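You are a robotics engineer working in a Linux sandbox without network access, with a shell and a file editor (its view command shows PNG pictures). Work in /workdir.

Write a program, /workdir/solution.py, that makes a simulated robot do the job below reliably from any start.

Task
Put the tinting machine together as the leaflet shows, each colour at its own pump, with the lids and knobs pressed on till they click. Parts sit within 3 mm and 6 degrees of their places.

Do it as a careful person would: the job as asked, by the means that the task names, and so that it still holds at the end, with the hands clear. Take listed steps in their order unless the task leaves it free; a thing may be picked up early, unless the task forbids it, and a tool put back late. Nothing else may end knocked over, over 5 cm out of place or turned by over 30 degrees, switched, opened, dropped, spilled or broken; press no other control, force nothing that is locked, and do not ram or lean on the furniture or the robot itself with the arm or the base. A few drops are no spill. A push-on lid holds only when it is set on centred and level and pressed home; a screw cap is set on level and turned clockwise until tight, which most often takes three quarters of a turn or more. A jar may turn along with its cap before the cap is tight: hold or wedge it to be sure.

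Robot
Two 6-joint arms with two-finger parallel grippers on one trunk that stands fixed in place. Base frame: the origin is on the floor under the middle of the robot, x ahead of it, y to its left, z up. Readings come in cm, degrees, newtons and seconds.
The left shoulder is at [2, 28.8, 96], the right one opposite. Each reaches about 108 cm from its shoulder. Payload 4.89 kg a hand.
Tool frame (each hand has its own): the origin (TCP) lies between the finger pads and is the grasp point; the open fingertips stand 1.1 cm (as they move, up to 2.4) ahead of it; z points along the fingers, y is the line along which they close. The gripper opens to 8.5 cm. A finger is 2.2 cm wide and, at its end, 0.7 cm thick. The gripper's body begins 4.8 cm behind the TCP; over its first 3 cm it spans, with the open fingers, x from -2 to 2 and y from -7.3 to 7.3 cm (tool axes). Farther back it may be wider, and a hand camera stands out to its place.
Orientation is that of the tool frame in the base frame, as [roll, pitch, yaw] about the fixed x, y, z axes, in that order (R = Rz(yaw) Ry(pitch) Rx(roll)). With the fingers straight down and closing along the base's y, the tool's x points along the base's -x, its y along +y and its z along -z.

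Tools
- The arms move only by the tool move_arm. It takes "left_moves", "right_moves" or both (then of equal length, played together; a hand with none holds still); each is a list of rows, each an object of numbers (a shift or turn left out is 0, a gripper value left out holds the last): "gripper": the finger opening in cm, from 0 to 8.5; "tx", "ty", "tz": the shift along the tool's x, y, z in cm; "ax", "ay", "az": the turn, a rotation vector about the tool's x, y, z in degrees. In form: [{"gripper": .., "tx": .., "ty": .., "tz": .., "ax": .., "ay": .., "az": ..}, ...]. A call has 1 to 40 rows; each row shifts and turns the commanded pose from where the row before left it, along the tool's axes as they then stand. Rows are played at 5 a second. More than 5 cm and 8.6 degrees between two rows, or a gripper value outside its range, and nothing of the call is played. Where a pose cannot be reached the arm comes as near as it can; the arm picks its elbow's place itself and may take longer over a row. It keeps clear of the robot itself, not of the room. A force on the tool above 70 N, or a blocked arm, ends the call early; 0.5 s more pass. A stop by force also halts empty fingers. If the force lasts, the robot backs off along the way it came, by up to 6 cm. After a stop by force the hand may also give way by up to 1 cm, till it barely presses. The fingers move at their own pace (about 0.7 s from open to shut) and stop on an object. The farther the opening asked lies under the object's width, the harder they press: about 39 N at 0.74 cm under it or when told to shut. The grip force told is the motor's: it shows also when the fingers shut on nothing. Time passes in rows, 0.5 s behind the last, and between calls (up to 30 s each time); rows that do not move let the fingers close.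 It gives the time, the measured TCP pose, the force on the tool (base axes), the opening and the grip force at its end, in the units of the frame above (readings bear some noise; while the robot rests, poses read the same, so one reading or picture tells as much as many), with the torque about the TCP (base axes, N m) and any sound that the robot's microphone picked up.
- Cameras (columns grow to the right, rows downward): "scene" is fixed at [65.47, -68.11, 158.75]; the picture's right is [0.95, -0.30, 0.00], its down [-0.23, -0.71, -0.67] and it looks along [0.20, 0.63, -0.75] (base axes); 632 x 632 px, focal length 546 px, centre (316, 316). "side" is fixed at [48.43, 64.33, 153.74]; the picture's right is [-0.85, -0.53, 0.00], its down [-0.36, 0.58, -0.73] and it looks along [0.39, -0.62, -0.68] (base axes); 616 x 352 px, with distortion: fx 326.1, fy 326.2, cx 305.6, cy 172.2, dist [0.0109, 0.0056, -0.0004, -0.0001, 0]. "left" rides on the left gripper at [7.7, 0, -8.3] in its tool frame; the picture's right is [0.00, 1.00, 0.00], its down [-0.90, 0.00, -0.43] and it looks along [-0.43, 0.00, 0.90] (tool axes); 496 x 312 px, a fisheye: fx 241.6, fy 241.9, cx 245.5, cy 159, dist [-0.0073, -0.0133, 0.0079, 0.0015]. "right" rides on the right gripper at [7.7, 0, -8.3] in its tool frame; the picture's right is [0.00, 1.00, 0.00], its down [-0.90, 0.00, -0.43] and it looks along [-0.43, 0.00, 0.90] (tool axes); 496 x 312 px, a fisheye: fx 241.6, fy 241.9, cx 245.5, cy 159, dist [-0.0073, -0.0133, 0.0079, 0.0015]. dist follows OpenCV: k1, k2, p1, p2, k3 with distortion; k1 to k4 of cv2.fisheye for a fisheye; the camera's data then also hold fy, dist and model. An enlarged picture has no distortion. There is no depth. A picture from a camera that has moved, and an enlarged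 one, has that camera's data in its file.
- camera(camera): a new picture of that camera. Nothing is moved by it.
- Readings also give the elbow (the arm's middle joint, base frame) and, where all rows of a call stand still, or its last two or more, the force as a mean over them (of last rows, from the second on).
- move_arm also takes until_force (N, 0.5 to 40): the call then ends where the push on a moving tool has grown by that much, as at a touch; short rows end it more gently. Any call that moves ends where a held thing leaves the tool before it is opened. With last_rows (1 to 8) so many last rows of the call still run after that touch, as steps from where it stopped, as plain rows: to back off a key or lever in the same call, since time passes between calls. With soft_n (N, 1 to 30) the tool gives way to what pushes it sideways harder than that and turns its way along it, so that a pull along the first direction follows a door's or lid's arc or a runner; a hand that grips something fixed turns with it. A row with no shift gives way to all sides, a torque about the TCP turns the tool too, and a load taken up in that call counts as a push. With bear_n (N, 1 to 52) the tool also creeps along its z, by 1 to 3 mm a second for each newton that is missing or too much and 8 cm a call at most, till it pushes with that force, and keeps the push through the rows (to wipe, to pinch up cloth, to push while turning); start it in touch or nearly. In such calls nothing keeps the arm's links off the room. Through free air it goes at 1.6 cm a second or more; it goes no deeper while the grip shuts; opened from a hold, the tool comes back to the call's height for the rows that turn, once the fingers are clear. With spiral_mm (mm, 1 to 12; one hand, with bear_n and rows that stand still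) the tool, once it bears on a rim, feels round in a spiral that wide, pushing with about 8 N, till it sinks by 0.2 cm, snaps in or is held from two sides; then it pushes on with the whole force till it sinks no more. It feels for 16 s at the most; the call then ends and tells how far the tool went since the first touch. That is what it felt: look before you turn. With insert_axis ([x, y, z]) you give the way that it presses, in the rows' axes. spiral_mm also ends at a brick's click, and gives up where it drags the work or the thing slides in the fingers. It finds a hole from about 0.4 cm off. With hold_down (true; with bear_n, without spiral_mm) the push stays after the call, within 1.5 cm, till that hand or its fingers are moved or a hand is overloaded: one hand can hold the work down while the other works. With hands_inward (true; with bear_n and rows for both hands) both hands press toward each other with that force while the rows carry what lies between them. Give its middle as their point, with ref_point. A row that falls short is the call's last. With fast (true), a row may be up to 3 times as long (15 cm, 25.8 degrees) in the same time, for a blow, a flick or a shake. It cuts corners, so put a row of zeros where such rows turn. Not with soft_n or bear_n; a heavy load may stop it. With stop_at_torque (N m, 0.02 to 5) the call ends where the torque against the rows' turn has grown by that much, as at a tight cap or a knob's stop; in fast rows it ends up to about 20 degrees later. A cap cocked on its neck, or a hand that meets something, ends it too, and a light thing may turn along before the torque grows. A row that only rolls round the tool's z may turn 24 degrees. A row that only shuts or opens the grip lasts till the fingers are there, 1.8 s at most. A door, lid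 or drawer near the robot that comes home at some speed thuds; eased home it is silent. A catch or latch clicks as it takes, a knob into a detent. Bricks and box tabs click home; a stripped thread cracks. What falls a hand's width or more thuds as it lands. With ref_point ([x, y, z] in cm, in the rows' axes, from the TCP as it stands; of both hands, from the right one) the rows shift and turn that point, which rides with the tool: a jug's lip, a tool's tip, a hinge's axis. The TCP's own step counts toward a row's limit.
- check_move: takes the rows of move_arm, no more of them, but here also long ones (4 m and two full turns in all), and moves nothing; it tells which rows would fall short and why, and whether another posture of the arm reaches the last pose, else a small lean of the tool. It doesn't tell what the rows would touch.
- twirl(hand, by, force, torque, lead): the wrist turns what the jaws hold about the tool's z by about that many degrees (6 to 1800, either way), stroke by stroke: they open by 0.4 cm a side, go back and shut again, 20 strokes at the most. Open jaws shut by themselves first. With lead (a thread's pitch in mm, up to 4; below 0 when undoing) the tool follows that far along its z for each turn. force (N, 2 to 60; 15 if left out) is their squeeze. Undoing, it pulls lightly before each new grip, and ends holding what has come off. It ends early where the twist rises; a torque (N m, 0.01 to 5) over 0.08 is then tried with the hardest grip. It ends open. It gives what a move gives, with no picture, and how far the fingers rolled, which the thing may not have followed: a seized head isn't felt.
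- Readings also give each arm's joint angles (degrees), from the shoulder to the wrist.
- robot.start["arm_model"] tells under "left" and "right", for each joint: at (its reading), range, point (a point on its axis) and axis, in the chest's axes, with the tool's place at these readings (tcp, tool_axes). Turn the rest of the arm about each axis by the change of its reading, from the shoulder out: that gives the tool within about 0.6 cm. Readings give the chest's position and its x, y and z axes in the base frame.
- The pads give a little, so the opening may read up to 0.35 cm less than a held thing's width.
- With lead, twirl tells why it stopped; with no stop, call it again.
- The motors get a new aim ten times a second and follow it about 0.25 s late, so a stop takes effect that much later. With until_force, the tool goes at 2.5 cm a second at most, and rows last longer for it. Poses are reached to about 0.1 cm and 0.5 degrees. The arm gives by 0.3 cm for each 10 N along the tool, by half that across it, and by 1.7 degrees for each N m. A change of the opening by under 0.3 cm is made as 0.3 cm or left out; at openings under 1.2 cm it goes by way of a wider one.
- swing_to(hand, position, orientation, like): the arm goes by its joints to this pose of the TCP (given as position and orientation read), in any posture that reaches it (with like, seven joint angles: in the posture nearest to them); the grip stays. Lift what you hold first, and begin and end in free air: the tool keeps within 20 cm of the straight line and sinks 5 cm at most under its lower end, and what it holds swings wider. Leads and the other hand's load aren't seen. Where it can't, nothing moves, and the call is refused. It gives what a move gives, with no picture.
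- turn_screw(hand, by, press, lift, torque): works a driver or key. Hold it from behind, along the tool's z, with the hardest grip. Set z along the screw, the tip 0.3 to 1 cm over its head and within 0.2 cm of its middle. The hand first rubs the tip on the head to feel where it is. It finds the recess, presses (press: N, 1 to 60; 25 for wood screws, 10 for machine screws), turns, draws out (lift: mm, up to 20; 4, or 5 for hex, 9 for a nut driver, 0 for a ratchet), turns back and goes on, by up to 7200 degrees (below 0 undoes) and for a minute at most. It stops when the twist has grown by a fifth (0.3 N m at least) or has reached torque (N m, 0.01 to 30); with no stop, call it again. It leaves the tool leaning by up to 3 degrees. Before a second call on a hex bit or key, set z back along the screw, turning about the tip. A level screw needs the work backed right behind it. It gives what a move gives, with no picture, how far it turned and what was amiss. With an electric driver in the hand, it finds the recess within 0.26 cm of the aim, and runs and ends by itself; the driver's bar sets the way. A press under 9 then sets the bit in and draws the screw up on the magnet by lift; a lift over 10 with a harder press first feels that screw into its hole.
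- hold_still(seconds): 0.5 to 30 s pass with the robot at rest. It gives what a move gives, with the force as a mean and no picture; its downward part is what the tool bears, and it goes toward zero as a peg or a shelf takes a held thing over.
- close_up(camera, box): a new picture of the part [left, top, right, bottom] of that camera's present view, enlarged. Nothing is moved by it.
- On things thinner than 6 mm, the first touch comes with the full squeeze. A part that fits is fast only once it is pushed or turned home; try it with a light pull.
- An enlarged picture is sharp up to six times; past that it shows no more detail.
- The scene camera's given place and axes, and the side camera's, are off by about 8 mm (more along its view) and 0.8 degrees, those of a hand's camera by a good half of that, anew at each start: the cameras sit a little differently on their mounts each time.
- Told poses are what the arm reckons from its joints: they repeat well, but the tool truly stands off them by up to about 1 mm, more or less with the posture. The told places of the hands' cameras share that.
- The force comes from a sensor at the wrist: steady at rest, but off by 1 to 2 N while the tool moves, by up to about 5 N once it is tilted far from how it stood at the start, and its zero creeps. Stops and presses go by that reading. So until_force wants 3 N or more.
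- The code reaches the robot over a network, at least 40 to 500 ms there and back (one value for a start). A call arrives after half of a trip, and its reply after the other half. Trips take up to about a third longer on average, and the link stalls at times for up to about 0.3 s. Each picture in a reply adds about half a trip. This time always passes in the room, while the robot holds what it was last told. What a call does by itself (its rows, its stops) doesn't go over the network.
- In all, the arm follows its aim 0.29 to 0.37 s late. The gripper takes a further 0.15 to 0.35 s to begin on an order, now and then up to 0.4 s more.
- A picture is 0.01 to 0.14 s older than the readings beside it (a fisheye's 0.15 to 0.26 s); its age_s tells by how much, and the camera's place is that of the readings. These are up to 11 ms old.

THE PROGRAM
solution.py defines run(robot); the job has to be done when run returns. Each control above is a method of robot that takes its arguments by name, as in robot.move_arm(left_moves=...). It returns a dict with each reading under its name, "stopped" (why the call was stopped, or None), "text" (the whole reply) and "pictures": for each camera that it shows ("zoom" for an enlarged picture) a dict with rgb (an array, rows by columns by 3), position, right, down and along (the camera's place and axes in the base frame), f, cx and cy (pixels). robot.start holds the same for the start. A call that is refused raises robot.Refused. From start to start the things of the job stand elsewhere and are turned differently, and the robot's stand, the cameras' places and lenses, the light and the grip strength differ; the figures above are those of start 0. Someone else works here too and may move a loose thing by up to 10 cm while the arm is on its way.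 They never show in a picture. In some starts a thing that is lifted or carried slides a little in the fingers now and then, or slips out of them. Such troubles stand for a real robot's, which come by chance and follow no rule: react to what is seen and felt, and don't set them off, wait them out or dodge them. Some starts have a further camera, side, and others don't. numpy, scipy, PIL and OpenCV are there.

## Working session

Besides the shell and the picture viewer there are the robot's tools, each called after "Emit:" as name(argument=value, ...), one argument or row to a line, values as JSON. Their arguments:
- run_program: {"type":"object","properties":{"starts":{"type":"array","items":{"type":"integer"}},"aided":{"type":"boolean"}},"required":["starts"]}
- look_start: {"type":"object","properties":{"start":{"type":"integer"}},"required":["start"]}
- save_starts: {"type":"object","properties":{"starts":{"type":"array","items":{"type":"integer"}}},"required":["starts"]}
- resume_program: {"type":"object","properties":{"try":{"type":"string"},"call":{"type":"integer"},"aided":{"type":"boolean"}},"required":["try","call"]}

Start 0 reads:
clock: 0.0
left_position: [54.42, 13.4, 113.11]
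left_orientation: [-179.9, 0.0, -180.0]
left_contact_force: [0.0, 0.0, 0.0]
left_moment: [0.0, 0.0, 0.0]
left_gripper_width: 8.51
left_grasp_force: 0.0
left_joint angles: [16.7, 7.3, 0.0, 83.9, 91.3, 90.0, 16.7]
left_elbow: [11.01, 39.8, 138.21]
right_position: [51.9, -30.99, 106.25]
right_orientation: [180.0, 0.0, 180.0]
right_contact_force: [0.0, 0.0, 0.0]
right_moment: [0.0, 0.0, 0.0]
right_gripper_width: 8.51
right_grasp_force: 0.0
right_joint angles: [-3.0, -4.2, 0.0, 105.9, 101.7, 90.0, -3.0]
right_elbow: [2.9, -41.1, 138.41]
chest position: [-0.0, -0.0, 96.0]
chest axes: [[1.0, 0.0, 0.0], [0.0, 1.0, 0.0], [0.0, 0.0, 1.0]]
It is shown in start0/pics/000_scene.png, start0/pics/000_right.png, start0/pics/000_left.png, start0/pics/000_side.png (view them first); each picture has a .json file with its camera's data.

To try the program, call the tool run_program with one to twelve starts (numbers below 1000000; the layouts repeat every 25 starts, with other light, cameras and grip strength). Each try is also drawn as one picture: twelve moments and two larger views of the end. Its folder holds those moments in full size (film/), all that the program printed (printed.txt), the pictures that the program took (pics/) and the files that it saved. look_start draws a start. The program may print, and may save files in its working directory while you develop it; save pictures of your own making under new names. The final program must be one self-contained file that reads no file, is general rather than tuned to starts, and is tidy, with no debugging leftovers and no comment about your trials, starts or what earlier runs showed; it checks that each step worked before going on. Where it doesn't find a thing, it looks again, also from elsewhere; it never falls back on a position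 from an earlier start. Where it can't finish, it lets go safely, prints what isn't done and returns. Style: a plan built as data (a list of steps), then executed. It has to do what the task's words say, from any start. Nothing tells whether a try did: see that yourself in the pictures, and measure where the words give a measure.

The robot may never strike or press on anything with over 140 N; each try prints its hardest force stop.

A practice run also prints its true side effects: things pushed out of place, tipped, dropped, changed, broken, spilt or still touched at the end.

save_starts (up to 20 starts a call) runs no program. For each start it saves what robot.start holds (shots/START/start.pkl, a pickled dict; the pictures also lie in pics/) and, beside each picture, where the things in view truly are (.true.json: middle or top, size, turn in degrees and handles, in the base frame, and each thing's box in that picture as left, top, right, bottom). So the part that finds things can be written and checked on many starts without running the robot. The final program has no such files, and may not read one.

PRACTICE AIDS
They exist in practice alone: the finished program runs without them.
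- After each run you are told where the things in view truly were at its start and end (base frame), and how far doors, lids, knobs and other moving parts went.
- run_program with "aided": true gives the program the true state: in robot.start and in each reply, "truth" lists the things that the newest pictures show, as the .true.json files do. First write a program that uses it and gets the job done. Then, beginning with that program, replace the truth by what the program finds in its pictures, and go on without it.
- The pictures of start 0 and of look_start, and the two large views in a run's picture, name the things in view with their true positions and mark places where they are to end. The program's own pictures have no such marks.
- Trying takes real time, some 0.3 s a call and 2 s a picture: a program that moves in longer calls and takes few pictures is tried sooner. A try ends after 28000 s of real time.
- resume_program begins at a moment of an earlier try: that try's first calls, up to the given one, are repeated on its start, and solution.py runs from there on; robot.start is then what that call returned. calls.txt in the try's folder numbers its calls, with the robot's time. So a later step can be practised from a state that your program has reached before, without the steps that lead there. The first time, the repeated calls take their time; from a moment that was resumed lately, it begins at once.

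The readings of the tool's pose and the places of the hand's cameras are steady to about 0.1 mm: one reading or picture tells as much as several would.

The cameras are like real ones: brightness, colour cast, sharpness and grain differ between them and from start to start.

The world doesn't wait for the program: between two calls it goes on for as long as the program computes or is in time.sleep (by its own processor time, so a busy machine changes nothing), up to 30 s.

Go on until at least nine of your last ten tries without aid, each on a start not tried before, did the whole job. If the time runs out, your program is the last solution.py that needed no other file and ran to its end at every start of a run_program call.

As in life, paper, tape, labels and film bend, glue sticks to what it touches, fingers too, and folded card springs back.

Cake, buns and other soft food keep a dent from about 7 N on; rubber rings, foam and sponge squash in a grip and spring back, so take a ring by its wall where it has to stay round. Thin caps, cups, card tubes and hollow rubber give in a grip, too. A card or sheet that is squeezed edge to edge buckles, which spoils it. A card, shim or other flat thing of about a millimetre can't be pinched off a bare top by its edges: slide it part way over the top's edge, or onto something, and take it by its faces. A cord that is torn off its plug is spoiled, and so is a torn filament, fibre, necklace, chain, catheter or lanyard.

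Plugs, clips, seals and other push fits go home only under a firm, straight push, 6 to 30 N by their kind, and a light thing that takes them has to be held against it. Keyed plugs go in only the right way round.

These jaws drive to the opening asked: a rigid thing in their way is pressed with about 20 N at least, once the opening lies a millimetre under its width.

```bash
cd /workdir; ls -laR . | head -50; for f in start0/pics/*.json; do echo $f; cat $f; echo; done; nproc; free -g; python3 --version
```

```text
.:
total 16
drwxr-xr-x  4 agent agent 4096 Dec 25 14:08 .
drwxr-xr-x 22 root  root  4096 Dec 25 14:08 ..
drwxr-xr-x  2 agent agent 4096 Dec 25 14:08 pics
drwxr-xr-x  3 agent agent 4096 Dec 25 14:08 start0

./pics:
total 8
drwxr-xr-x 2 agent agent 4096 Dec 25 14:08 .
drwxr-xr-x 4 agent agent 4096 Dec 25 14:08 ..

./start0:
total 12
drwxr-xr-x 3 agent agent 4096 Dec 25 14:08 .
drwxr-xr-x 4 agent agent 4096 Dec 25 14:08 ..
drwxr-xr-x 2 agent agent 4096 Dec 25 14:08 pics

./start0/pics:
total 1524
drwxr-xr-x 2 agent agent   4096 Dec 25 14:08 .
drwxr-xr-x 3 agent agent   4096 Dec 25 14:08 ..
-rw-r--r-- 1 agent agent    272 Jan  1  1970 000_left.json
-rw-r--r-- 1 agent agent 244674 Jan  1  1970 000_left.png
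-rw-r--r-- 1 agent agent    271 Jan  1  1970 000_right.json
-rw-r--r-- 1 agent agent 253728 Jan  1  1970 000_right.png
-rw-r--r-- 1 agent agent    197 Jan  1  1970 000_scene.json
-rw-r--r-- 1 agent agent 678457 Jan  1  1970 000_scene.png
-rw-r--r-- 1 agent agent    275 Jan  1  1970 000_side.json
-rw-r--r-- 1 agent agent 354751 Jan  1  1970 000_side.png
start0/pics/000_left.json
{"position": [46.85, 13.42, 121.48], "right": [-0.0003, 1.0, -0.0004], "down": [0.9024, 0.0005, 0.4308], "along": [0.4308, -0.0003, -0.9024], "f": 241.6, "cx": 245.5, "cy": 159.0, "fy": 241.9, "dist": [-0.0073, -0.0133, 0.0079, 0.0015], "model": "fisheye", "age_s": 0.217}
start0/pics/000_right.json
{"position": [44.19, -30.95, 114.59], "right": [-0.0012, 1.0, 0.0004], "down": [0.9025, 0.0009, 0.4305], "along": [0.4305, 0.0008, -0.9025], "f": 241.6, "cx": 245.5, "cy": 159.0, "fy": 241.9, "dist": [-0.0073, -0.0133, 0.0079, 0.0015], "model": "fisheye", "age_s": 0.224}
start0/pics/000_scene.json
{"position": [65.47, -68.11, 158.75], "right": [0.9525, -0.3045, 0.0], "down": [-0.2271, -0.7104, -0.6661], "along": [0.2028, 0.6345, -0.7459], "f": 545.6, "cx": 316.0, "cy": 316.0, "age_s": 0.107}
start0/pics/000_side.json
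{"position": [48.43, 64.33, 153.74], "right": [-0.8465, -0.5323, 0.0], "down": [-0.364, 0.5788, -0.7297], "along": [0.3885, -0.6178, -0.6837], "f": 326.1, "cx": 305.6, "cy": 172.2, "fy": 326.2, "dist": [0.0109, 0.0056, -0.0004, -0.0001, 0], "model": "radial", "age_s": 0.064}
2
               total        used        free      shared  buff/cache   available
Mem:               3           0           3           0           0           3
Swap:              0           0           0
Python 3.13.15
```

View /workdir/start0/pics/000_scene.png

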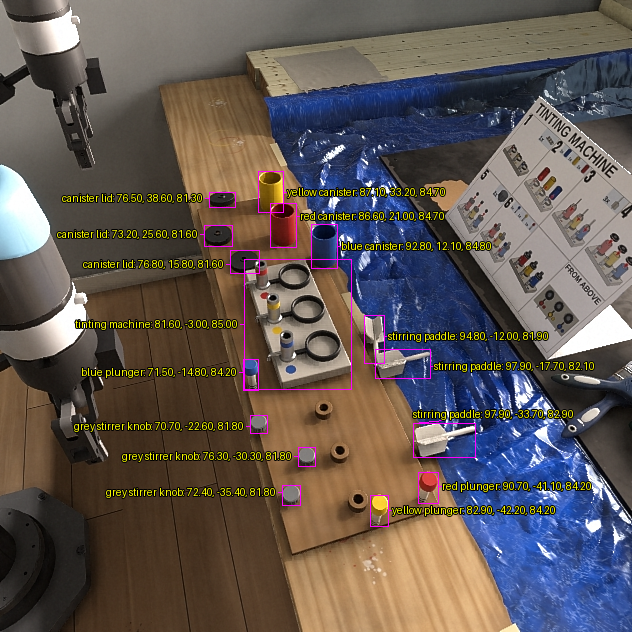

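View /workdir/start0/pics/000_right.png

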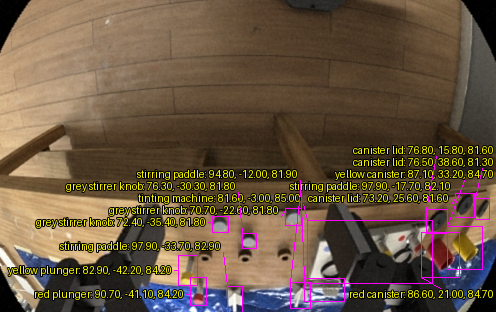

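View /workdir/start0/pics/000_left.png

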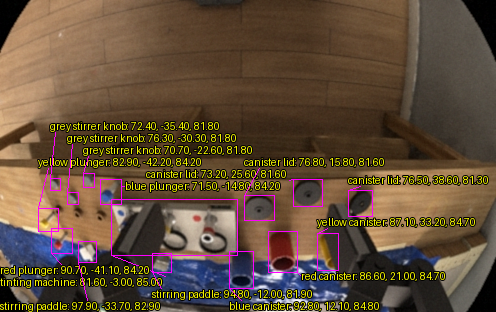

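View /workdir/start0/pics/000_side.png

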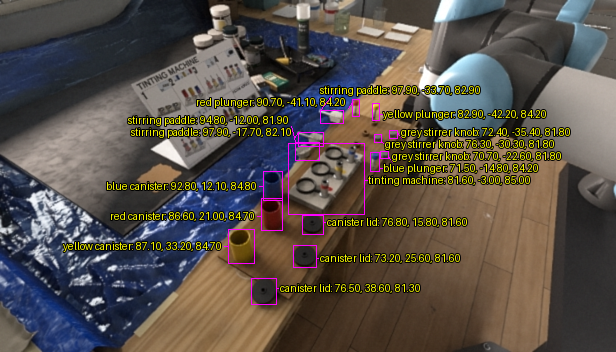

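Emit:
save_starts(
  starts=[0,1,2,3,4,5,6,7,8,9,10,11],
)

```text
shots/0: start.pkl, pics/000_scene.true.json, pics/000_right.true.json, pics/000_left.true.json, pics/000_side.true.json
shots/1: start.pkl, pics/000_scene.true.json, pics/000_right.true.json, pics/000_left.true.json, pics/000_side.true.json
shots/2: start.pkl, pics/000_scene.true.json, pics/000_right.true.json, pics/000_left.true.json, pics/000_side.true.json
shots/3: start.pkl, pics/000_scene.true.json, pics/000_right.true.json, pics/000_left.true.json, pics/000_side.true.json
shots/4: start.pkl, pics/000_scene.true.json, pics/000_right.true.json, pics/000_left.true.json, pics/000_side.true.json
shots/5: start.pkl, pics/000_scene.true.json, pics/000_right.true.json, pics/000_left.true.json, pics/000_side.true.json
shots/6: start.pkl, pics/000_scene.true.json, pics/000_right.true.json, pics/000_left.true.json, pics/000_side.true.json
shots/7: start.pkl, pics/000_scene.true.json, pics/000_right.true.json, pics/000_left.true.json, pics/000_side.true.json
shots/8: start.pkl, pics/000_scene.true.json, pics/000_right.true.json, pics/000_left.true.json, pics/000_side.true.json
shots/9: start.pkl, pics/000_scene.true.json, pics/000_right.true.json, pics/000_left.true.json, pics/000_side.true.json
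shots/10: start.pkl, pics/000_scene.true.json, pics/000_right.true.json, pics/000_left.true.json, pics/000_side.true.json
shots/11: start.pkl, pics/000_scene.true.json, pics/000_right.true.json, pics/000_left.true.json, pics/000_side.true.json
```

```bash
cd /workdir; ls -R shots | head -60; cat shots/0/pics/*scene*.true.json
```

```text
shots:
0
1
10
11
2
3
4
5
6
7
8
9

shots/0:
pics
start.pkl

shots/0/pics:
000_left.json
000_left.png
000_left.true.json
000_right.json
000_right.png
000_right.true.json
000_scene.json
000_scene.png
000_scene.true.json
000_side.json
000_side.png
000_side.true.json

shots/1:
pics
start.pkl

shots/1/pics:
000_left.json
000_left.png
000_left.true.json
000_right.json
000_right.png
000_right.true.json
000_scene.json
000_scene.png
000_scene.true.json
000_side.json
000_side.png
000_side.true.json

shots/10:
pics
start.pkl

shots/10/pics:
000_left.json
000_left.png
000_left.true.json
000_right.json
000_right.png
{"time_s": 0.0, "things": [{"name": "tinting machine", "centre": [81.6, -3.0, 85.0], "size": [28.0, 13.6, 8.2], "yaw": -90.0, "tilt": 0, "foot_top_z": [80.9, 89.1], "box": [244, 259, 351, 389]}, {"name": "red canister", "centre": [86.6, 21.0, 84.7], "size": [5.2, 5.2, 7.6], "yaw": -73.0, "tilt": 0, "foot_top_z": [80.9, 88.5], "box": [270, 203, 296, 247]}, {"name": "stirring paddle", "centre": [97.9, -17.7, 82.1], "size": [4.4, 4.4, 9.7], "yaw": -90.0, "tilt": 90, "foot_top_z": [79.0, 85.2], "box": [375, 349, 430, 378]}, {"name": "red plunger", "centre": [90.7, -41.1, 84.2], "size": [2.4, 2.4, 6.6], "yaw": -120.0, "tilt": 0, "foot_top_z": [80.9, 87.5], "box": [418, 472, 438, 503]}, {"name": "yellow canister", "centre": [87.1, 33.2, 84.7], "size": [5.2, 5.2, 7.6], "yaw": -90.0, "tilt": 0, "foot_top_z": [80.9, 88.5], "box": [258, 171, 283,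 212]}, {"name": "stirring paddle", "centre": [94.8, -12.0, 81.9], "size": [4.4, 4.4, 9.7], "yaw": 163.0, "tilt": 90, "foot_top_z": [78.8, 84.9], "box": [364, 315, 384, 363]}, {"name": "yellow plunger", "centre": [82.9, -42.2, 84.2], "size": [2.4, 2.4, 6.6], "yaw": -156.0, "tilt": 0, "foot_top_z": [80.9, 87.5], "box": [370, 495, 388, 526]}, {"name": "blue canister", "centre": [92.8, 12.1, 84.8], "size": [5.2, 5.2, 7.6], "yaw": -85.0, "tilt": 1, "foot_top_z": [80.9, 88.6], "box": [311, 224, 337, 268]}, {"name": "stirring paddle", "centre": [97.9, -33.7, 82.9], "size": [4.4, 4.4, 9.7], "yaw": -92.0, "tilt": 90, "foot_top_z": [79.8, 85.9], "box": [413, 423, 475, 457]}, {"name": "blue plunger", "centre": [71.5, -14.8, 84.2], "size": [2.4, 2.4, 6.6], "yaw": -161.0, "tilt": 0, "foot_top_z": [80.9, 87.5], "box": [243, 359, 258, 390]}, {"name": "canister lid", "centre": [76.5, 38.6, 81.3], "size": [5.9, 5.9, 1.5], "yaw": -144.0, "tilt": 12, "foot_top_z": [79.8, 82.9], "box": [209, 192, 235, 207]}, {"name": "grey stirrer knob", "centre": [70.7, -22.6, 81.8], "size": [2.6, 2.6, 1.8], "yaw": -84.0, "tilt": 0, "foot_top_z": [80.9, 82.7], "box": [250, 415, 267, 433]}, {"name": "canister lid", "centre": [73.2, 25.6, 81.6], "size": [5.9, 5.9, 1.5], "yaw": -162.0, "tilt": 0, "foot_top_z": [80.9, 82.4], "box": [204, 225, 232, 246]}, {"name": "grey stirrer knob", "centre": [76.3, -30.3, 81.8], "size": [2.6, 2.6, 1.8], "yaw": -25.0, "tilt": 0, "foot_top_z": [80.9, 82.7], "box": [298, 447, 315, 466]}, {"name": "canister lid", "centre": [76.8, 15.8, 81.6], "size": [5.9, 5.9, 1.5], "yaw": -90.0, "tilt": 0, "foot_top_z": [80.9, 82.4], "box": [230, 250, 259, 273]}, {"name": "grey stirrer knob", "centre": [72.4, -35.4, 81.8], "size": [2.6, 2.6, 1.8], "yaw": 45.0, "tilt": 0, "foot_top_z": [80.9,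 82.7], "box": [282, 485, 300, 505]}]}
```

```bash
cd /workdir; cat > mont.py <<'E'
import sys
from PIL import Image
def mont(files,out,cols,scale=1.0,crop=None):
    ims=[Image.open(f).convert('RGB') for f in files]
    if crop: ims=[i.crop(crop) for i in ims]
    ims=[i.resize((int(i.width*scale),int(i.height*scale)),Image.LANCZOS) for i in ims]
    w=max(i.width for i in ims);h=max(i.height for i in ims)
    rows=(len(ims)+cols-1)//cols
    M=Image.new('RGB',(w*cols,h*rows))
    for k,i in enumerate(ims): M.paste(i,((k%cols)*w,(k//cols)*h))
    M.save(out)
if __name__=='__main__':
    mont(sys.argv[4:],sys.argv[1],int(sys.argv[2]),float(sys.argv[3]))
E
python3 mont.py pics/m1.png 3 1 shots/{0,1,2,3,4,5}/pics/000_scene.png
python3 mont.py pics/m2.png 3 1 shots/{6,7,8,9,10,11}/pics/000_scene.png
python3 - <<'E'
import pickle
s=pickle.load(open('shots/0/start.pkl','rb'))
for k,v in s.items():
    if k!='pictures': print(k,':',v)
E
```

```text
stopped : None
text : clock: 0.0
left_position: [54.42, 13.4, 113.11]
left_orientation: [-179.9, 0.0, -180.0]
left_contact_force: [0.0, 0.0, 0.0]
left_moment: [0.0, 0.0, 0.0]
left_gripper_width: 8.51
left_grasp_force: 0.0
left_joint angles: [16.7, 7.3, 0.0, 83.9, 91.3, 90.0, 16.7]
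left_elbow: [11.01, 39.8, 138.21]
right_position: [51.9, -30.99, 106.25]
right_orientation: [180.0, 0.0, 180.0]
right_contact_force: [0.0, 0.0, 0.0]
right_moment: [0.0, 0.0, 0.0]
right_gripper_width: 8.51
right_grasp_force: 0.0
right_joint angles: [-3.0, -4.2, 0.0, 105.9, 101.7, 90.0, -3.0]
right_elbow: [2.9, -41.1, 138.41]
chest position: [-0.0, -0.0, 96.0]
chest axes: [[1.0, 0.0, 0.0], [0.0, 1.0, 0.0], [0.0, 0.0, 1.0]]
clock : 0.0
left_position : [54.42, 13.4, 113.11]
left_orientation : [-179.9, 0.0, -180.0]
left_contact_force : [0.0, 0.0, 0.0]
left_moment : [0.0, 0.0, 0.0]
left_gripper_width : 8.51
left_grasp_force : 0.0
left_joint angles : [16.7, 7.3, 0.0, 83.9, 91.3, 90.0, 16.7]
left_elbow : [11.01, 39.8, 138.21]
right_position : [51.9, -30.99, 106.25]
right_orientation : [180.0, 0.0, 180.0]
right_contact_force : [0.0, 0.0, 0.0]
right_moment : [0.0, 0.0, 0.0]
right_gripper_width : 8.51
right_grasp_force : 0.0
right_joint angles : [-3.0, -4.2, 0.0, 105.9, 101.7, 90.0, -3.0]
right_elbow : [2.9, -41.1, 138.41]
chest position : [-0.0, -0.0, 96.0]
chest axes : [[1.0, 0.0, 0.0], [0.0, 1.0, 0.0], [0.0, 0.0, 1.0]]
arm_model : {'left': {'at': [16.75, 7.31, 0.0, 83.92, 91.28, 89.96, 16.74], 'range': [[-170.0, 170.0], [-95.0, 112.0], [0.0, 0.0], [2.0, 164.0], [-66.0, 273.0], [-170.0, 170.0], [-175.0, 175.0]], 'point': [[6.0, 42.0, 0.0], [2.02, 28.79, 0.0], [2.02, 28.79, 0.0], [10.98, 39.77, 42.15], [48.51, 28.48, 41.31], [44.85, 16.32, 41.31], [54.43, 13.43, 31.31]], 'axis': [[0.0, 0.0, -1.0], [0.2881, 0.9576, 0.0], [0.0, 0.0, 0.0], [0.2881, 0.9576, 0.0], [-0.2881, -0.9576, 0.0], [0.9576, -0.2881, 0.0007], [-0.0004, 0.0009, 1.0]], 'slides': [False, False, False, False, False, False, False], 'tcp': [54.44, 13.41, 17.11], 'tool_axes': [[-1.0, 0.0001, -0.0004], [0.0001, 1.0, -0.0009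], [0.0004, -0.0009, -1.0]]}, 'right': {'at': [-3.0, -4.19, 0.0, 105.9, 101.7, 90.0, -3.02], 'range': [[-170.0, 170.0], [-95.0, 112.0], [0.0, 0.0], [2.0, 164.0], [-66.0, 273.0], [-170.0, 170.0], [-175.0, 175.0]], 'point': [[6.0, -42.0, 0.0], [6.72, -28.22, 0.0], [6.72, -28.22, 0.0], [2.93, -41.14, 42.39], [41.27, -43.15, 34.43], [41.93, -30.46, 34.43], [51.92, -30.99, 24.43]], 'axis': [[0.0, 0.0, 1.0], [0.0523, 0.9986, 0.0], [0.0, 0.0, 0.0], [0.0523, 0.9986, 0.0], [-0.0523, -0.9986, 0.0], [-0.9986, 0.0523, 0.0001], [-0.0001, 0.0, -1.0]], 'slides': [False, False, False, False, False, False, False], 'tcp': [51.91, -30.99, 10.23], 'tool_axes': [[-1.0, -0.0003, 0.0001], [-0.0003, 1.0, 0.0], [-0.0001, 0.0, -1.0]]}}
```

View /workdir/pics/m1.png

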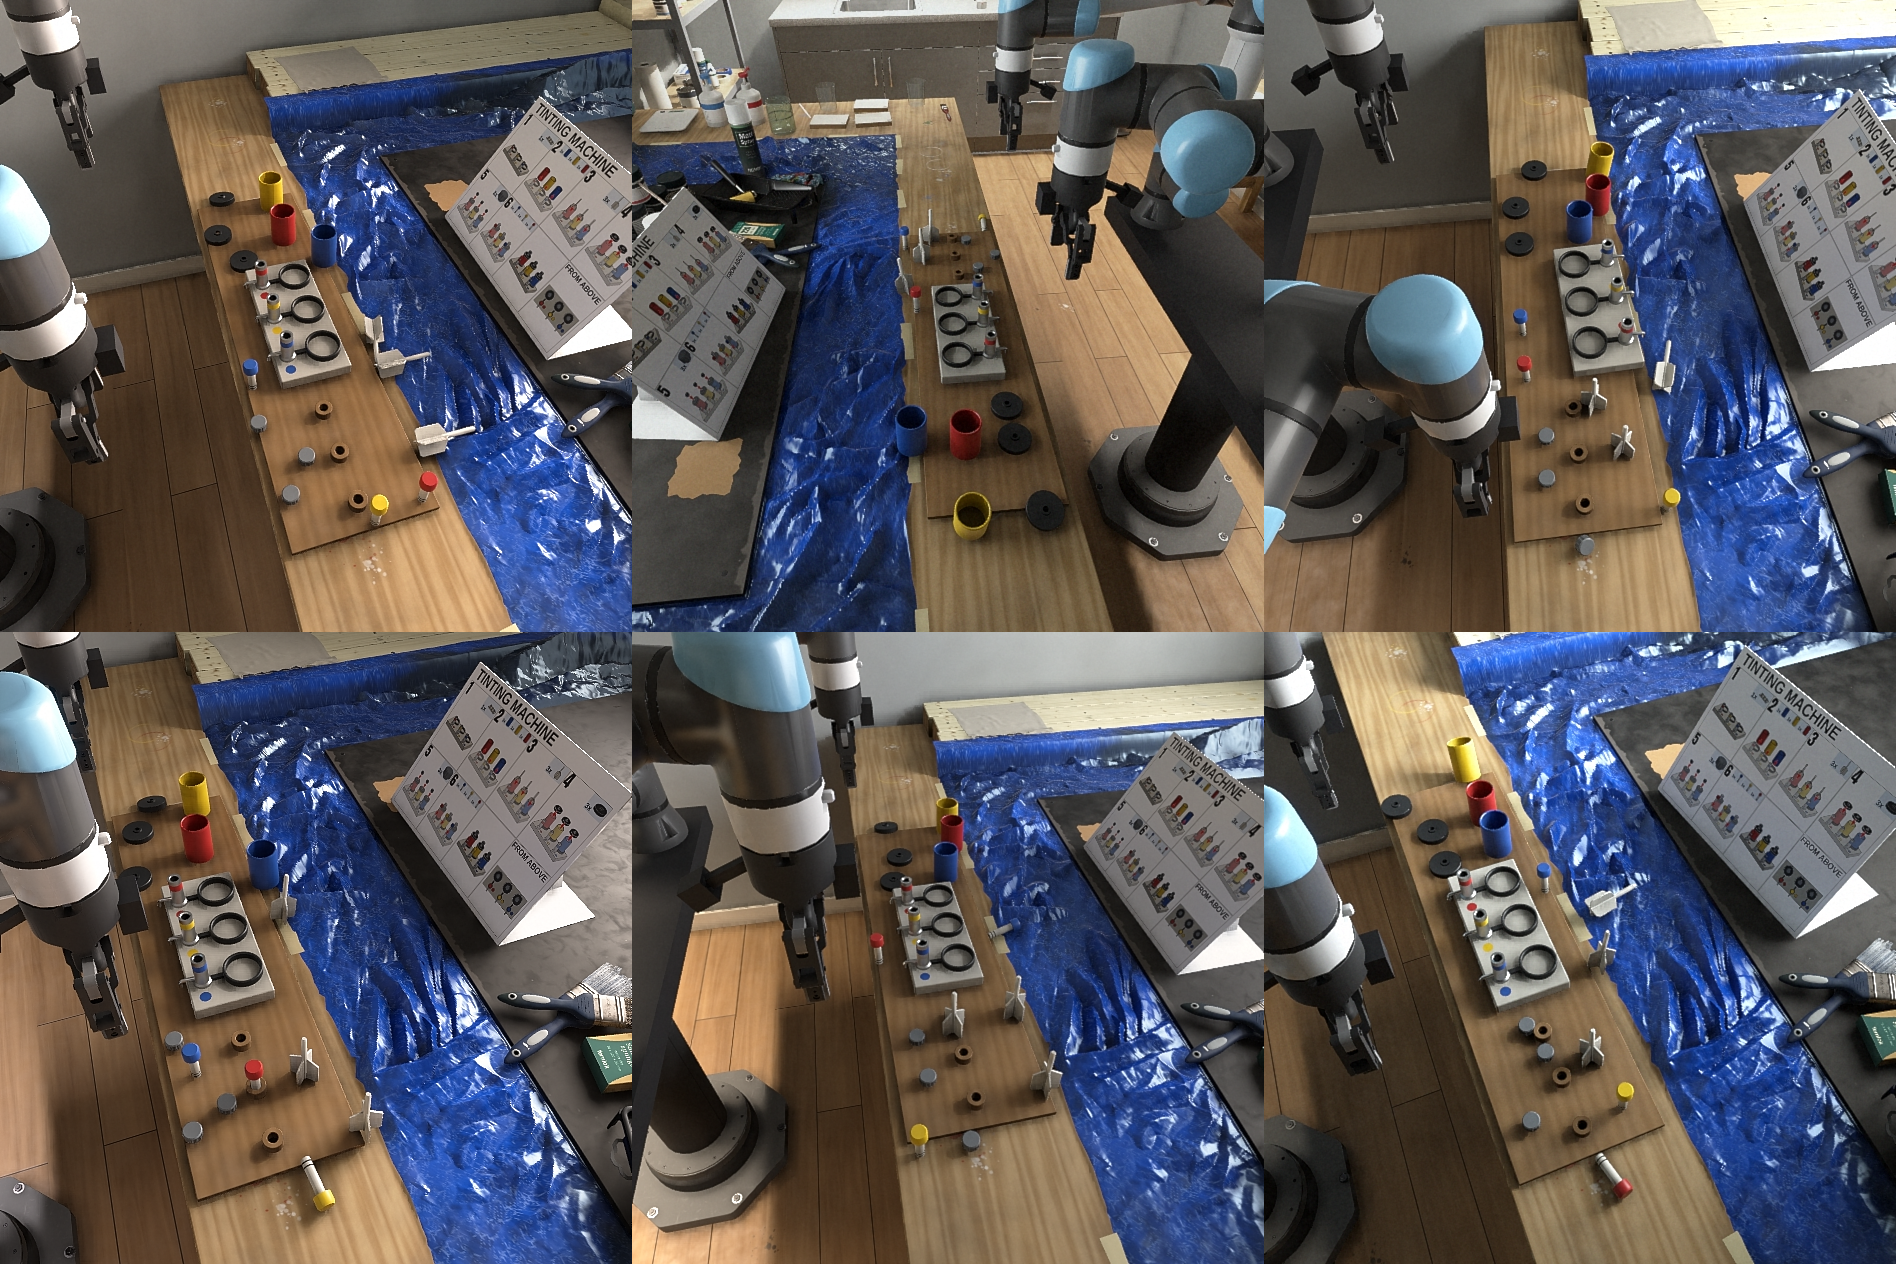

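View /workdir/pics/m2.png

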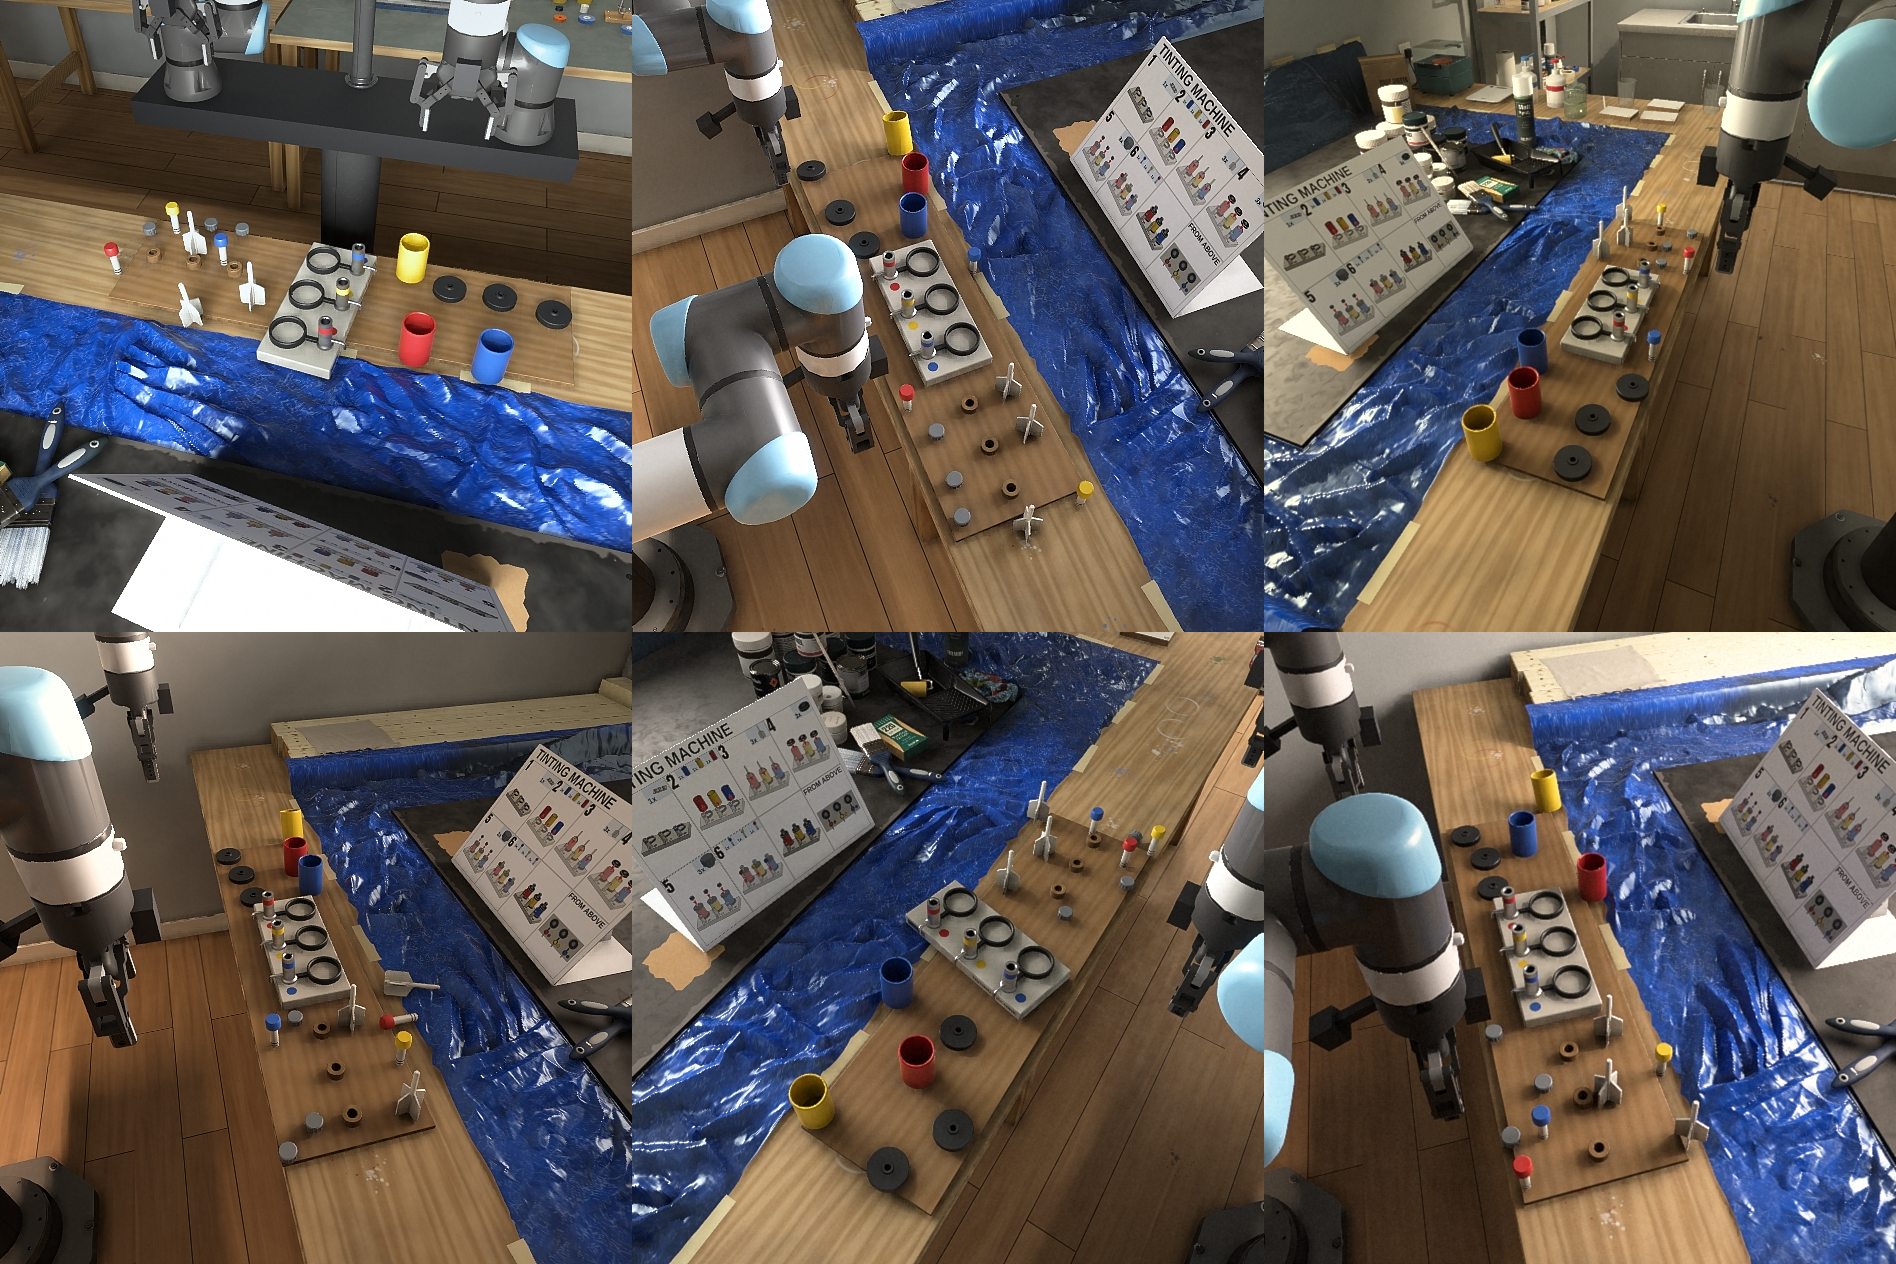

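Emit:
save_starts(
  starts=[12,13,14,15,16,17,18,19,20,21,22,23,24,25,26,50],
)

```text
shots/12: start.pkl, pics/000_scene.true.json, pics/000_right.true.json, pics/000_left.true.json, pics/000_side.true.json
shots/13: start.pkl, pics/000_scene.true.json, pics/000_right.true.json, pics/000_left.true.json, pics/000_side.true.json
shots/14: start.pkl, pics/000_scene.true.json, pics/000_right.true.json, pics/000_left.true.json, pics/000_side.true.json
shots/15: start.pkl, pics/000_scene.true.json, pics/000_right.true.json, pics/000_left.true.json, pics/000_side.true.json
shots/16: start.pkl, pics/000_scene.true.json, pics/000_right.true.json, pics/000_left.true.json, pics/000_side.true.json
shots/17: start.pkl, pics/000_scene.true.json, pics/000_right.true.json, pics/000_left.true.json, pics/000_side.true.json
shots/18: start.pkl, pics/000_scene.true.json, pics/000_right.true.json, pics/000_left.true.json, pics/000_side.true.json
shots/19: start.pkl, pics/000_scene.true.json, pics/000_right.true.json, pics/000_left.true.json, pics/000_side.true.json
shots/20: start.pkl, pics/000_scene.true.json, pics/000_right.true.json, pics/000_left.true.json, pics/000_side.true.json
shots/21: start.pkl, pics/000_scene.true.json, pics/000_right.true.json, pics/000_left.true.json, pics/000_side.true.json
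shots/22: start.pkl, pics/000_scene.true.json, pics/000_right.true.json, pics/000_left.true.json, pics/000_side.true.json
shots/23: start.pkl, pics/000_scene.true.json, pics/000_right.true.json, pics/000_left.true.json, pics/000_side.true.json
shots/24: start.pkl, pics/000_scene.true.json, pics/000_right.true.json, pics/000_left.true.json, pics/000_side.true.json
shots/25: start.pkl, pics/000_scene.true.json, pics/000_right.true.json, pics/000_left.true.json, pics/000_side.true.json
shots/26: start.pkl, pics/000_scene.true.json, pics/000_right.true.json, pics/000_left.true.json, pics/000_side.true.json
shots/50: start.pkl, pics/000_scene.true.json, pics/000_right.true.json, pics/000_left.true.json, pics/000_side.true.json
```

```bash
cd /workdir; cat > tab.py <<'E'
import json,glob,pickle,sys
def truth(s):
    T=[]
    for f in sorted(glob.glob(f'shots/{s}/pics/*.true.json')):
        for t in json.load(open(f))['things']:
            if not any(u['name']==t['name'] and u['centre']==t['centre'] for u in T): T.append(t)
    return T
if __name__=='__main__':
  for s in list(range(27))+[50]:
    T=truth(s)
    st=pickle.load(open(f'shots/{s}/start.pkl','rb'))
    m=[t for t in T if t['name']=='tinting machine'][0]
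    print(s,len(T),list(st['pictures']),'M',m['centre'],m['yaw'],m['tilt'],m['size'],'chest',st['chest position'], st['left_position'],st['right_position'])
    print('     ',[(t['name'][-9:],t['centre'],t['tilt']) for t in T if t['tilt']>2])
E
python3 tab.py
```

```text
0 16 ['scene', 'right', 'left', 'side'] M [81.6, -3.0, 85.0] -90.0 0 [28.0, 13.6, 8.2] chest [-0.0, -0.0, 96.0] [54.42, 13.4, 113.11] [51.9, -30.99, 106.25]
      [('ng paddle', [97.9, -17.7, 82.1], 90), ('ng paddle', [94.8, -12.0, 81.9], 90), ('ng paddle', [97.9, -33.7, 82.9], 90), ('ister lid', [76.5, 38.6, 81.3], 12)]
1 16 ['scene', 'right', 'left', 'side'] M [66.6, 2.0, 85.0] -90.0 0 [28.0, 13.6, 8.2] chest [0.0, 0.01, 95.99] [53.66, 16.23, 110.17] [53.84, -31.39, 109.54]
      [('ng paddle', [79.9, -14.0, 85.5], 7), (' canister', [71.3, 44.2, 84.3], 14), ('w plunger', [56.8, -41.4, 81.0], 84), ('ister lid', [59.6, 42.9, 81.4], 14)]
2 16 ['scene', 'right', 'left', 'side'] M [78.5, -7.8, 85.0] 92.0 0 [28.0, 13.6, 8.2] chest [-0.01, -0.0, 96.0] [47.17, 4.74, 113.52] [59.1, -44.33, 105.86]
      [(' canister', [83.7, 28.9, 84.6], 8), ('ng paddle', [88.5, -21.7, 82.1], 90), ('rrer knob', [70.6, -49.6, 81.2], 48)]
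3 16 ['scene', 'right', 'left', 'side'] M [66.6, 12.0, 85.0] -90.0 0 [28.0, 13.6, 8.2] chest [0.0, -0.01, 95.99] [55.47, 25.23, 112.38] [53.21, -17.58, 111.82]
      [('ng paddle', [80.1, 14.5, 85.5], 6), ('w plunger', [69.9, -30.9, 81.4], 94), ('ister lid', [63.8, 52.9, 81.4], 14)]
4 16 ['scene', 'right', 'left', 'side'] M [66.5, -7.8, 85.0] -89.0 0 [28.0, 13.6, 8.2] chest [0.02, 0.01, 96.01] [54.85, 11.35, 107.73] [49.08, -42.85, 114.58]
      [('e plunger', [81.0, -8.3, 81.3], 78), ('ister lid', [62.2, 33.4, 81.4], 13)]
5 16 ['scene', 'right', 'left', 'side'] M [71.6, 2.0, 85.0] -90.0 0 [28.0, 13.6, 8.2] chest [0.01, 0.0, 95.98] [52.51, 19.56, 107.63] [50.1, -25.14, 113.69]
      [('ng paddle', [92.0, 1.5, 82.7], 90), ('d plunger', [72.8, -41.6, 81.0], 84), (' canister', [77.5, 43.5, 84.4], 20), ('ng paddle', [85.1, -9.6, 85.5], 6)]
6 16 ['scene', 'right', 'left', 'side'] M [76.9, 10.2, 84.9] 175.0 0 [28.0, 13.6, 8.2] chest [0.01, -0.01, 95.99] [61.92, 26.86, 110.47] [51.88, -21.22, 111.62]
      [('ng paddle', [84.7, -11.3, 85.5], 7)]
7 16 ['scene', 'right', 'left', 'side'] M [76.6, 2.0, 85.0] -90.0 0 [28.0, 13.6, 8.2] chest [-0.0, -0.01, 95.99] [58.97, 22.23, 107.8] [54.55, -27.94, 113.73]
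      [(' canister', [87.4, 43.5, 84.4], 20), ('ister lid', [68.4, 43.3, 81.4], 13)]
8 16 ['scene', 'right', 'left', 'side'] M [76.6, 2.0, 85.0] -90.0 0 [28.0, 13.6, 8.2] chest [0.0, 0.01, 95.99] [56.25, 20.15, 112.79] [56.1, -33.54, 108.04]
      []
9 16 ['scene', 'right', 'left', 'side'] M [80.2, 6.7, 85.0] -90.0 0 [28.0, 13.6, 8.2] chest [0.01, 0.01, 96.0] [60.17, 25.78, 112.51] [55.26, -26.28, 110.03]
      [('ng paddle', [98.0, -8.0, 82.1], 90), ('d plunger', [93.0, -14.6, 81.7], 79), (' canister', [89.2, 48.1, 84.4], 21)]
10 16 ['scene', 'right', 'left', 'side'] M [86.5, 1.1, 84.9] 165.0 0 [28.0, 13.6, 8.2] chest [-0.01, -0.0, 96.0] [55.26, 9.41, 108.49] [61.08, -34.26, 111.89]
      [('rrer knob', [74.9, -39.8, 81.3], 90)]
11 16 ['scene', 'right', 'left', 'side'] M [76.6, 7.0, 85.0] -90.0 0 [28.0, 13.6, 8.2] chest [0.01, 0.0, 95.99] [54.4, 13.52, 112.54] [60.5, -28.95, 108.53]
      [(' canister', [87.6, 49.7, 84.3], 14)]
12 16 ['scene', 'right', 'left', 'side'] M [81.6, 7.0, 85.0] -90.0 0 [28.0, 13.6, 8.2] chest [-0.02, -0.0, 95.99] [58.72, 19.85, 107.11] [61.73, -31.24, 112.83]
      [('ng paddle', [98.4, 0.1, 82.1], 90), (' canister', [90.8, 49.3, 84.3], 13), (' canister', [93.5, 8.1, 84.6], 9), ('ister lid', [80.3, 47.6, 81.5], 15)]
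13 16 ['scene', 'right', 'left', 'side'] M [71.6, 2.0, 85.0] -90.0 0 [28.0, 13.6, 8.2] chest [0.01, 0.01, 96.0] [55.62, 6.8, 107.08] [54.38, -45.21, 111.39]
      [(' canister', [84.9, 40.2, 84.5], 6), ('ng paddle', [84.5, -4.2, 85.5], 7), ('ng paddle', [84.8, -17.2, 85.5], 7), ('ng paddle', [87.4, -41.2, 82.0], 99), ('ister lid', [64.8, 43.6, 81.3], 12)]
14 16 ['scene', 'right', 'left', 'side'] M [81.6, -8.0, 85.0] -90.0 0 [28.0, 13.6, 8.2] chest [-0.0, 0.02, 95.99] [58.77, 21.12, 110.08] [47.96, -28.83, 111.75]
      [('ng paddle', [72.8, -56.2, 81.6], 90), ('d plunger', [105.2, -19.0, 81.5], 84), ('ng paddle', [83.6, -56.6, 81.6], 90), ('ister lid', [72.0, 31.0, 81.5], 14)]
15 16 ['scene', 'right', 'left', 'side'] M [81.6, 7.0, 85.0] -90.0 0 [28.0, 13.6, 8.2] chest [-0.01, 0.0, 95.98] [52.22, 20.31, 114.24] [60.91, -32.65, 114.74]
      [(' canister', [89.7, 48.8, 84.3], 17), ('ng paddle', [97.8, -18.0, 82.4], 85), ('e plunger', [96.1, -2.9, 81.4], 80), ('ister lid', [76.2, 48.5, 81.3], 12)]
16 16 ['scene', 'right', 'left', 'side'] M [76.6, -8.0, 85.0] -90.0 0 [28.0, 13.6, 8.2] chest [-0.01, 0.01, 96.01] [54.25, 14.19, 113.14] [60.19, -39.57, 116.61]
      [('ng paddle', [93.6, -19.4, 82.1], 90), (' canister', [79.6, 34.3, 84.3], 13)]
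17 16 ['scene', 'right', 'left', 'side'] M [71.6, 12.0, 85.0] -90.0 0 [28.0, 13.6, 8.2] chest [-0.01, 0.0, 96.01] [48.01, 28.87, 109.57] [53.46, -16.85, 109.88]
      [(' canister', [84.2, 46.6, 84.6], 7), (' canister', [71.6, 54.3, 84.3], 13), ('ister lid', [62.6, 53.6, 81.3], 12)]
18 16 ['scene', 'right', 'left', 'side'] M [86.6, -8.0, 85.0] -90.0 0 [28.0, 13.6, 8.2] chest [-0.0, 0.01, 96.01] [54.57, 12.61, 113.41] [45.95, -32.08, 115.18]
      [(' canister', [91.1, 34.1, 84.3], 14), (' canister', [99.9, 33.7, 84.5], 5), ('ng paddle', [88.6, -57.1, 81.6], 90), ('ister lid', [78.8, 34.0, 81.3], 11), ('rrer knob', [81.1, -50.2, 81.3], 90)]
19 16 ['scene', 'right', 'left', 'side'] M [81.6, -3.7, 85.0] -89.0 0 [28.0, 13.6, 8.2] chest [-0.0, -0.0, 96.0] [54.5, 12.99, 115.04] [58.56, -47.93, 113.04]
      [('ng paddle', [97.4, -9.9, 82.1], 90), ('ister lid', [77.1, 36.8, 81.5], 16), ('rrer knob', [76.3, -47.0, 80.9], 180)]
20 16 ['scene', 'right', 'left', 'side'] M [81.6, 2.0, 85.0] -90.0 0 [28.0, 13.6, 8.2] chest [-0.0, 0.01, 96.02] [46.4, 9.55, 116.7] [66.01, -29.06, 109.61]
      [('ng paddle', [87.8, -46.4, 82.2], 90)]
21 16 ['scene', 'right', 'left', 'side'] M [71.6, -8.0, 85.0] -90.0 0 [28.0, 13.6, 8.2] chest [-0.01, -0.01, 96.01] [54.84, 12.07, 111.85] [54.29, -35.9, 113.65]
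      [('ister lid', [64.0, 33.2, 81.4], 13)]
22 16 ['scene', 'right', 'left', 'side'] M [81.6, -3.0, 85.0] -90.0 0 [28.0, 13.6, 8.2] chest [0.02, 0.01, 96.03] [54.67, 12.18, 107.18] [52.02, -40.96, 112.59]
      [('d plunger', [72.9, -45.2, 81.4], 94), ('ng paddle', [100.4, -2.8, 82.1], 90)]
23 16 ['scene', 'right', 'left', 'side'] M [76.6, -3.0, 85.0] -90.0 0 [28.0, 13.6, 8.2] chest [-0.01, -0.0, 96.0] [46.29, 10.34, 116.64] [57.46, -35.72, 110.95]
      [('ng paddle', [89.7, -21.1, 85.5], 7), (' canister', [83.0, 39.1, 84.3], 14), ('ng paddle', [83.7, -48.3, 82.2], 90), ('ister lid', [70.9, 37.8, 81.5], 14)]
24 16 ['scene', 'right', 'left', 'side'] M [83.3, -1.8, 84.9] -11.0 1 [28.0, 13.6, 8.2] chest [0.0, -0.0, 96.0] [55.41, 8.75, 112.22] [57.88, -34.54, 109.76]
      [('ng paddle', [93.1, -19.4, 82.3], 88), (' canister', [87.8, 44.0, 84.4], 20)]
25 16 ['scene', 'right', 'left', 'side'] M [81.6, -3.0, 85.0] -90.0 0 [28.0, 13.6, 8.2] chest [-0.01, 0.0, 96.01] [54.03, 15.01, 111.01] [61.27, -50.86, 110.54]
      [('ng paddle', [97.9, -17.8, 82.1], 90), ('ng paddle', [94.8, -12.0, 81.9], 90), ('ng paddle', [97.9, -33.7, 82.9], 90), ('ister lid', [76.5, 38.6, 81.3], 12)]
26 16 ['scene', 'right', 'left', 'side'] M [66.6, 2.0, 85.0] -90.0 0 [28.0, 13.6, 8.2] chest [0.0, -0.01, 96.01] [54.79, 11.92, 108.24] [49.87, -25.61, 106.49]
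      [('ng paddle', [79.9, -14.0, 85.5], 7), (' canister', [71.3, 44.2, 84.3], 14), ('w plunger', [56.8, -41.4, 81.0], 84), ('ister lid', [59.6, 42.9, 81.4], 14)]
50 16 ['scene', 'right', 'left', 'side'] M [81.6, -3.0, 85.0] -90.0 0 [28.0, 13.6, 8.2] chest [0.0, 0.01, 96.01] [47.14, 5.19, 115.04] [59.2, -42.82, 114.04]
      [('ng paddle', [97.9, -17.7, 82.1], 90), ('ng paddle', [94.8, -12.0, 81.9], 90), ('ng paddle', [97.9, -33.7, 82.9], 90), ('ister lid', [76.5, 38.6, 81.3], 12)]
```

```bash
cd /workdir; cat > solution.py <<'E'
import numpy as np
def run(robot):
    r=robot.close_up(camera='scene',box=[390,20,632,320])
    print(r['text'])
    print({k:(v if k!='rgb' else v.shape) for k,v in r['pictures']['zoom'].items()})
    r=robot.close_up(camera='scene',box=[430,40,550,160])
    r=robot.close_up(camera='scene',box=[510,90,632,220])
    r=robot.close_up(camera='scene',box=[390,120,510,240])
    r=robot.close_up(camera='scene',box=[460,180,590,310])
    r=robot.close_up(camera='scene',box=[150,230,290,390])
    r=robot.close_up(camera='scene',box=[150,390,280,520])
    r=robot.close_up(camera='scene',box=[260,390,390,520])
    r=robot.close_up(camera='scene',box=[250,490,360,600])
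    r=robot.close_up(camera='scene',box=[110,130,240,260])
    r=robot.move_arm(left_moves=[{'tx':-2}]*3)
    print(r['text'])
    print(r.keys(), r['pictures'].keys())
    print(r['truth'])
E
```

```text
(no output)
```

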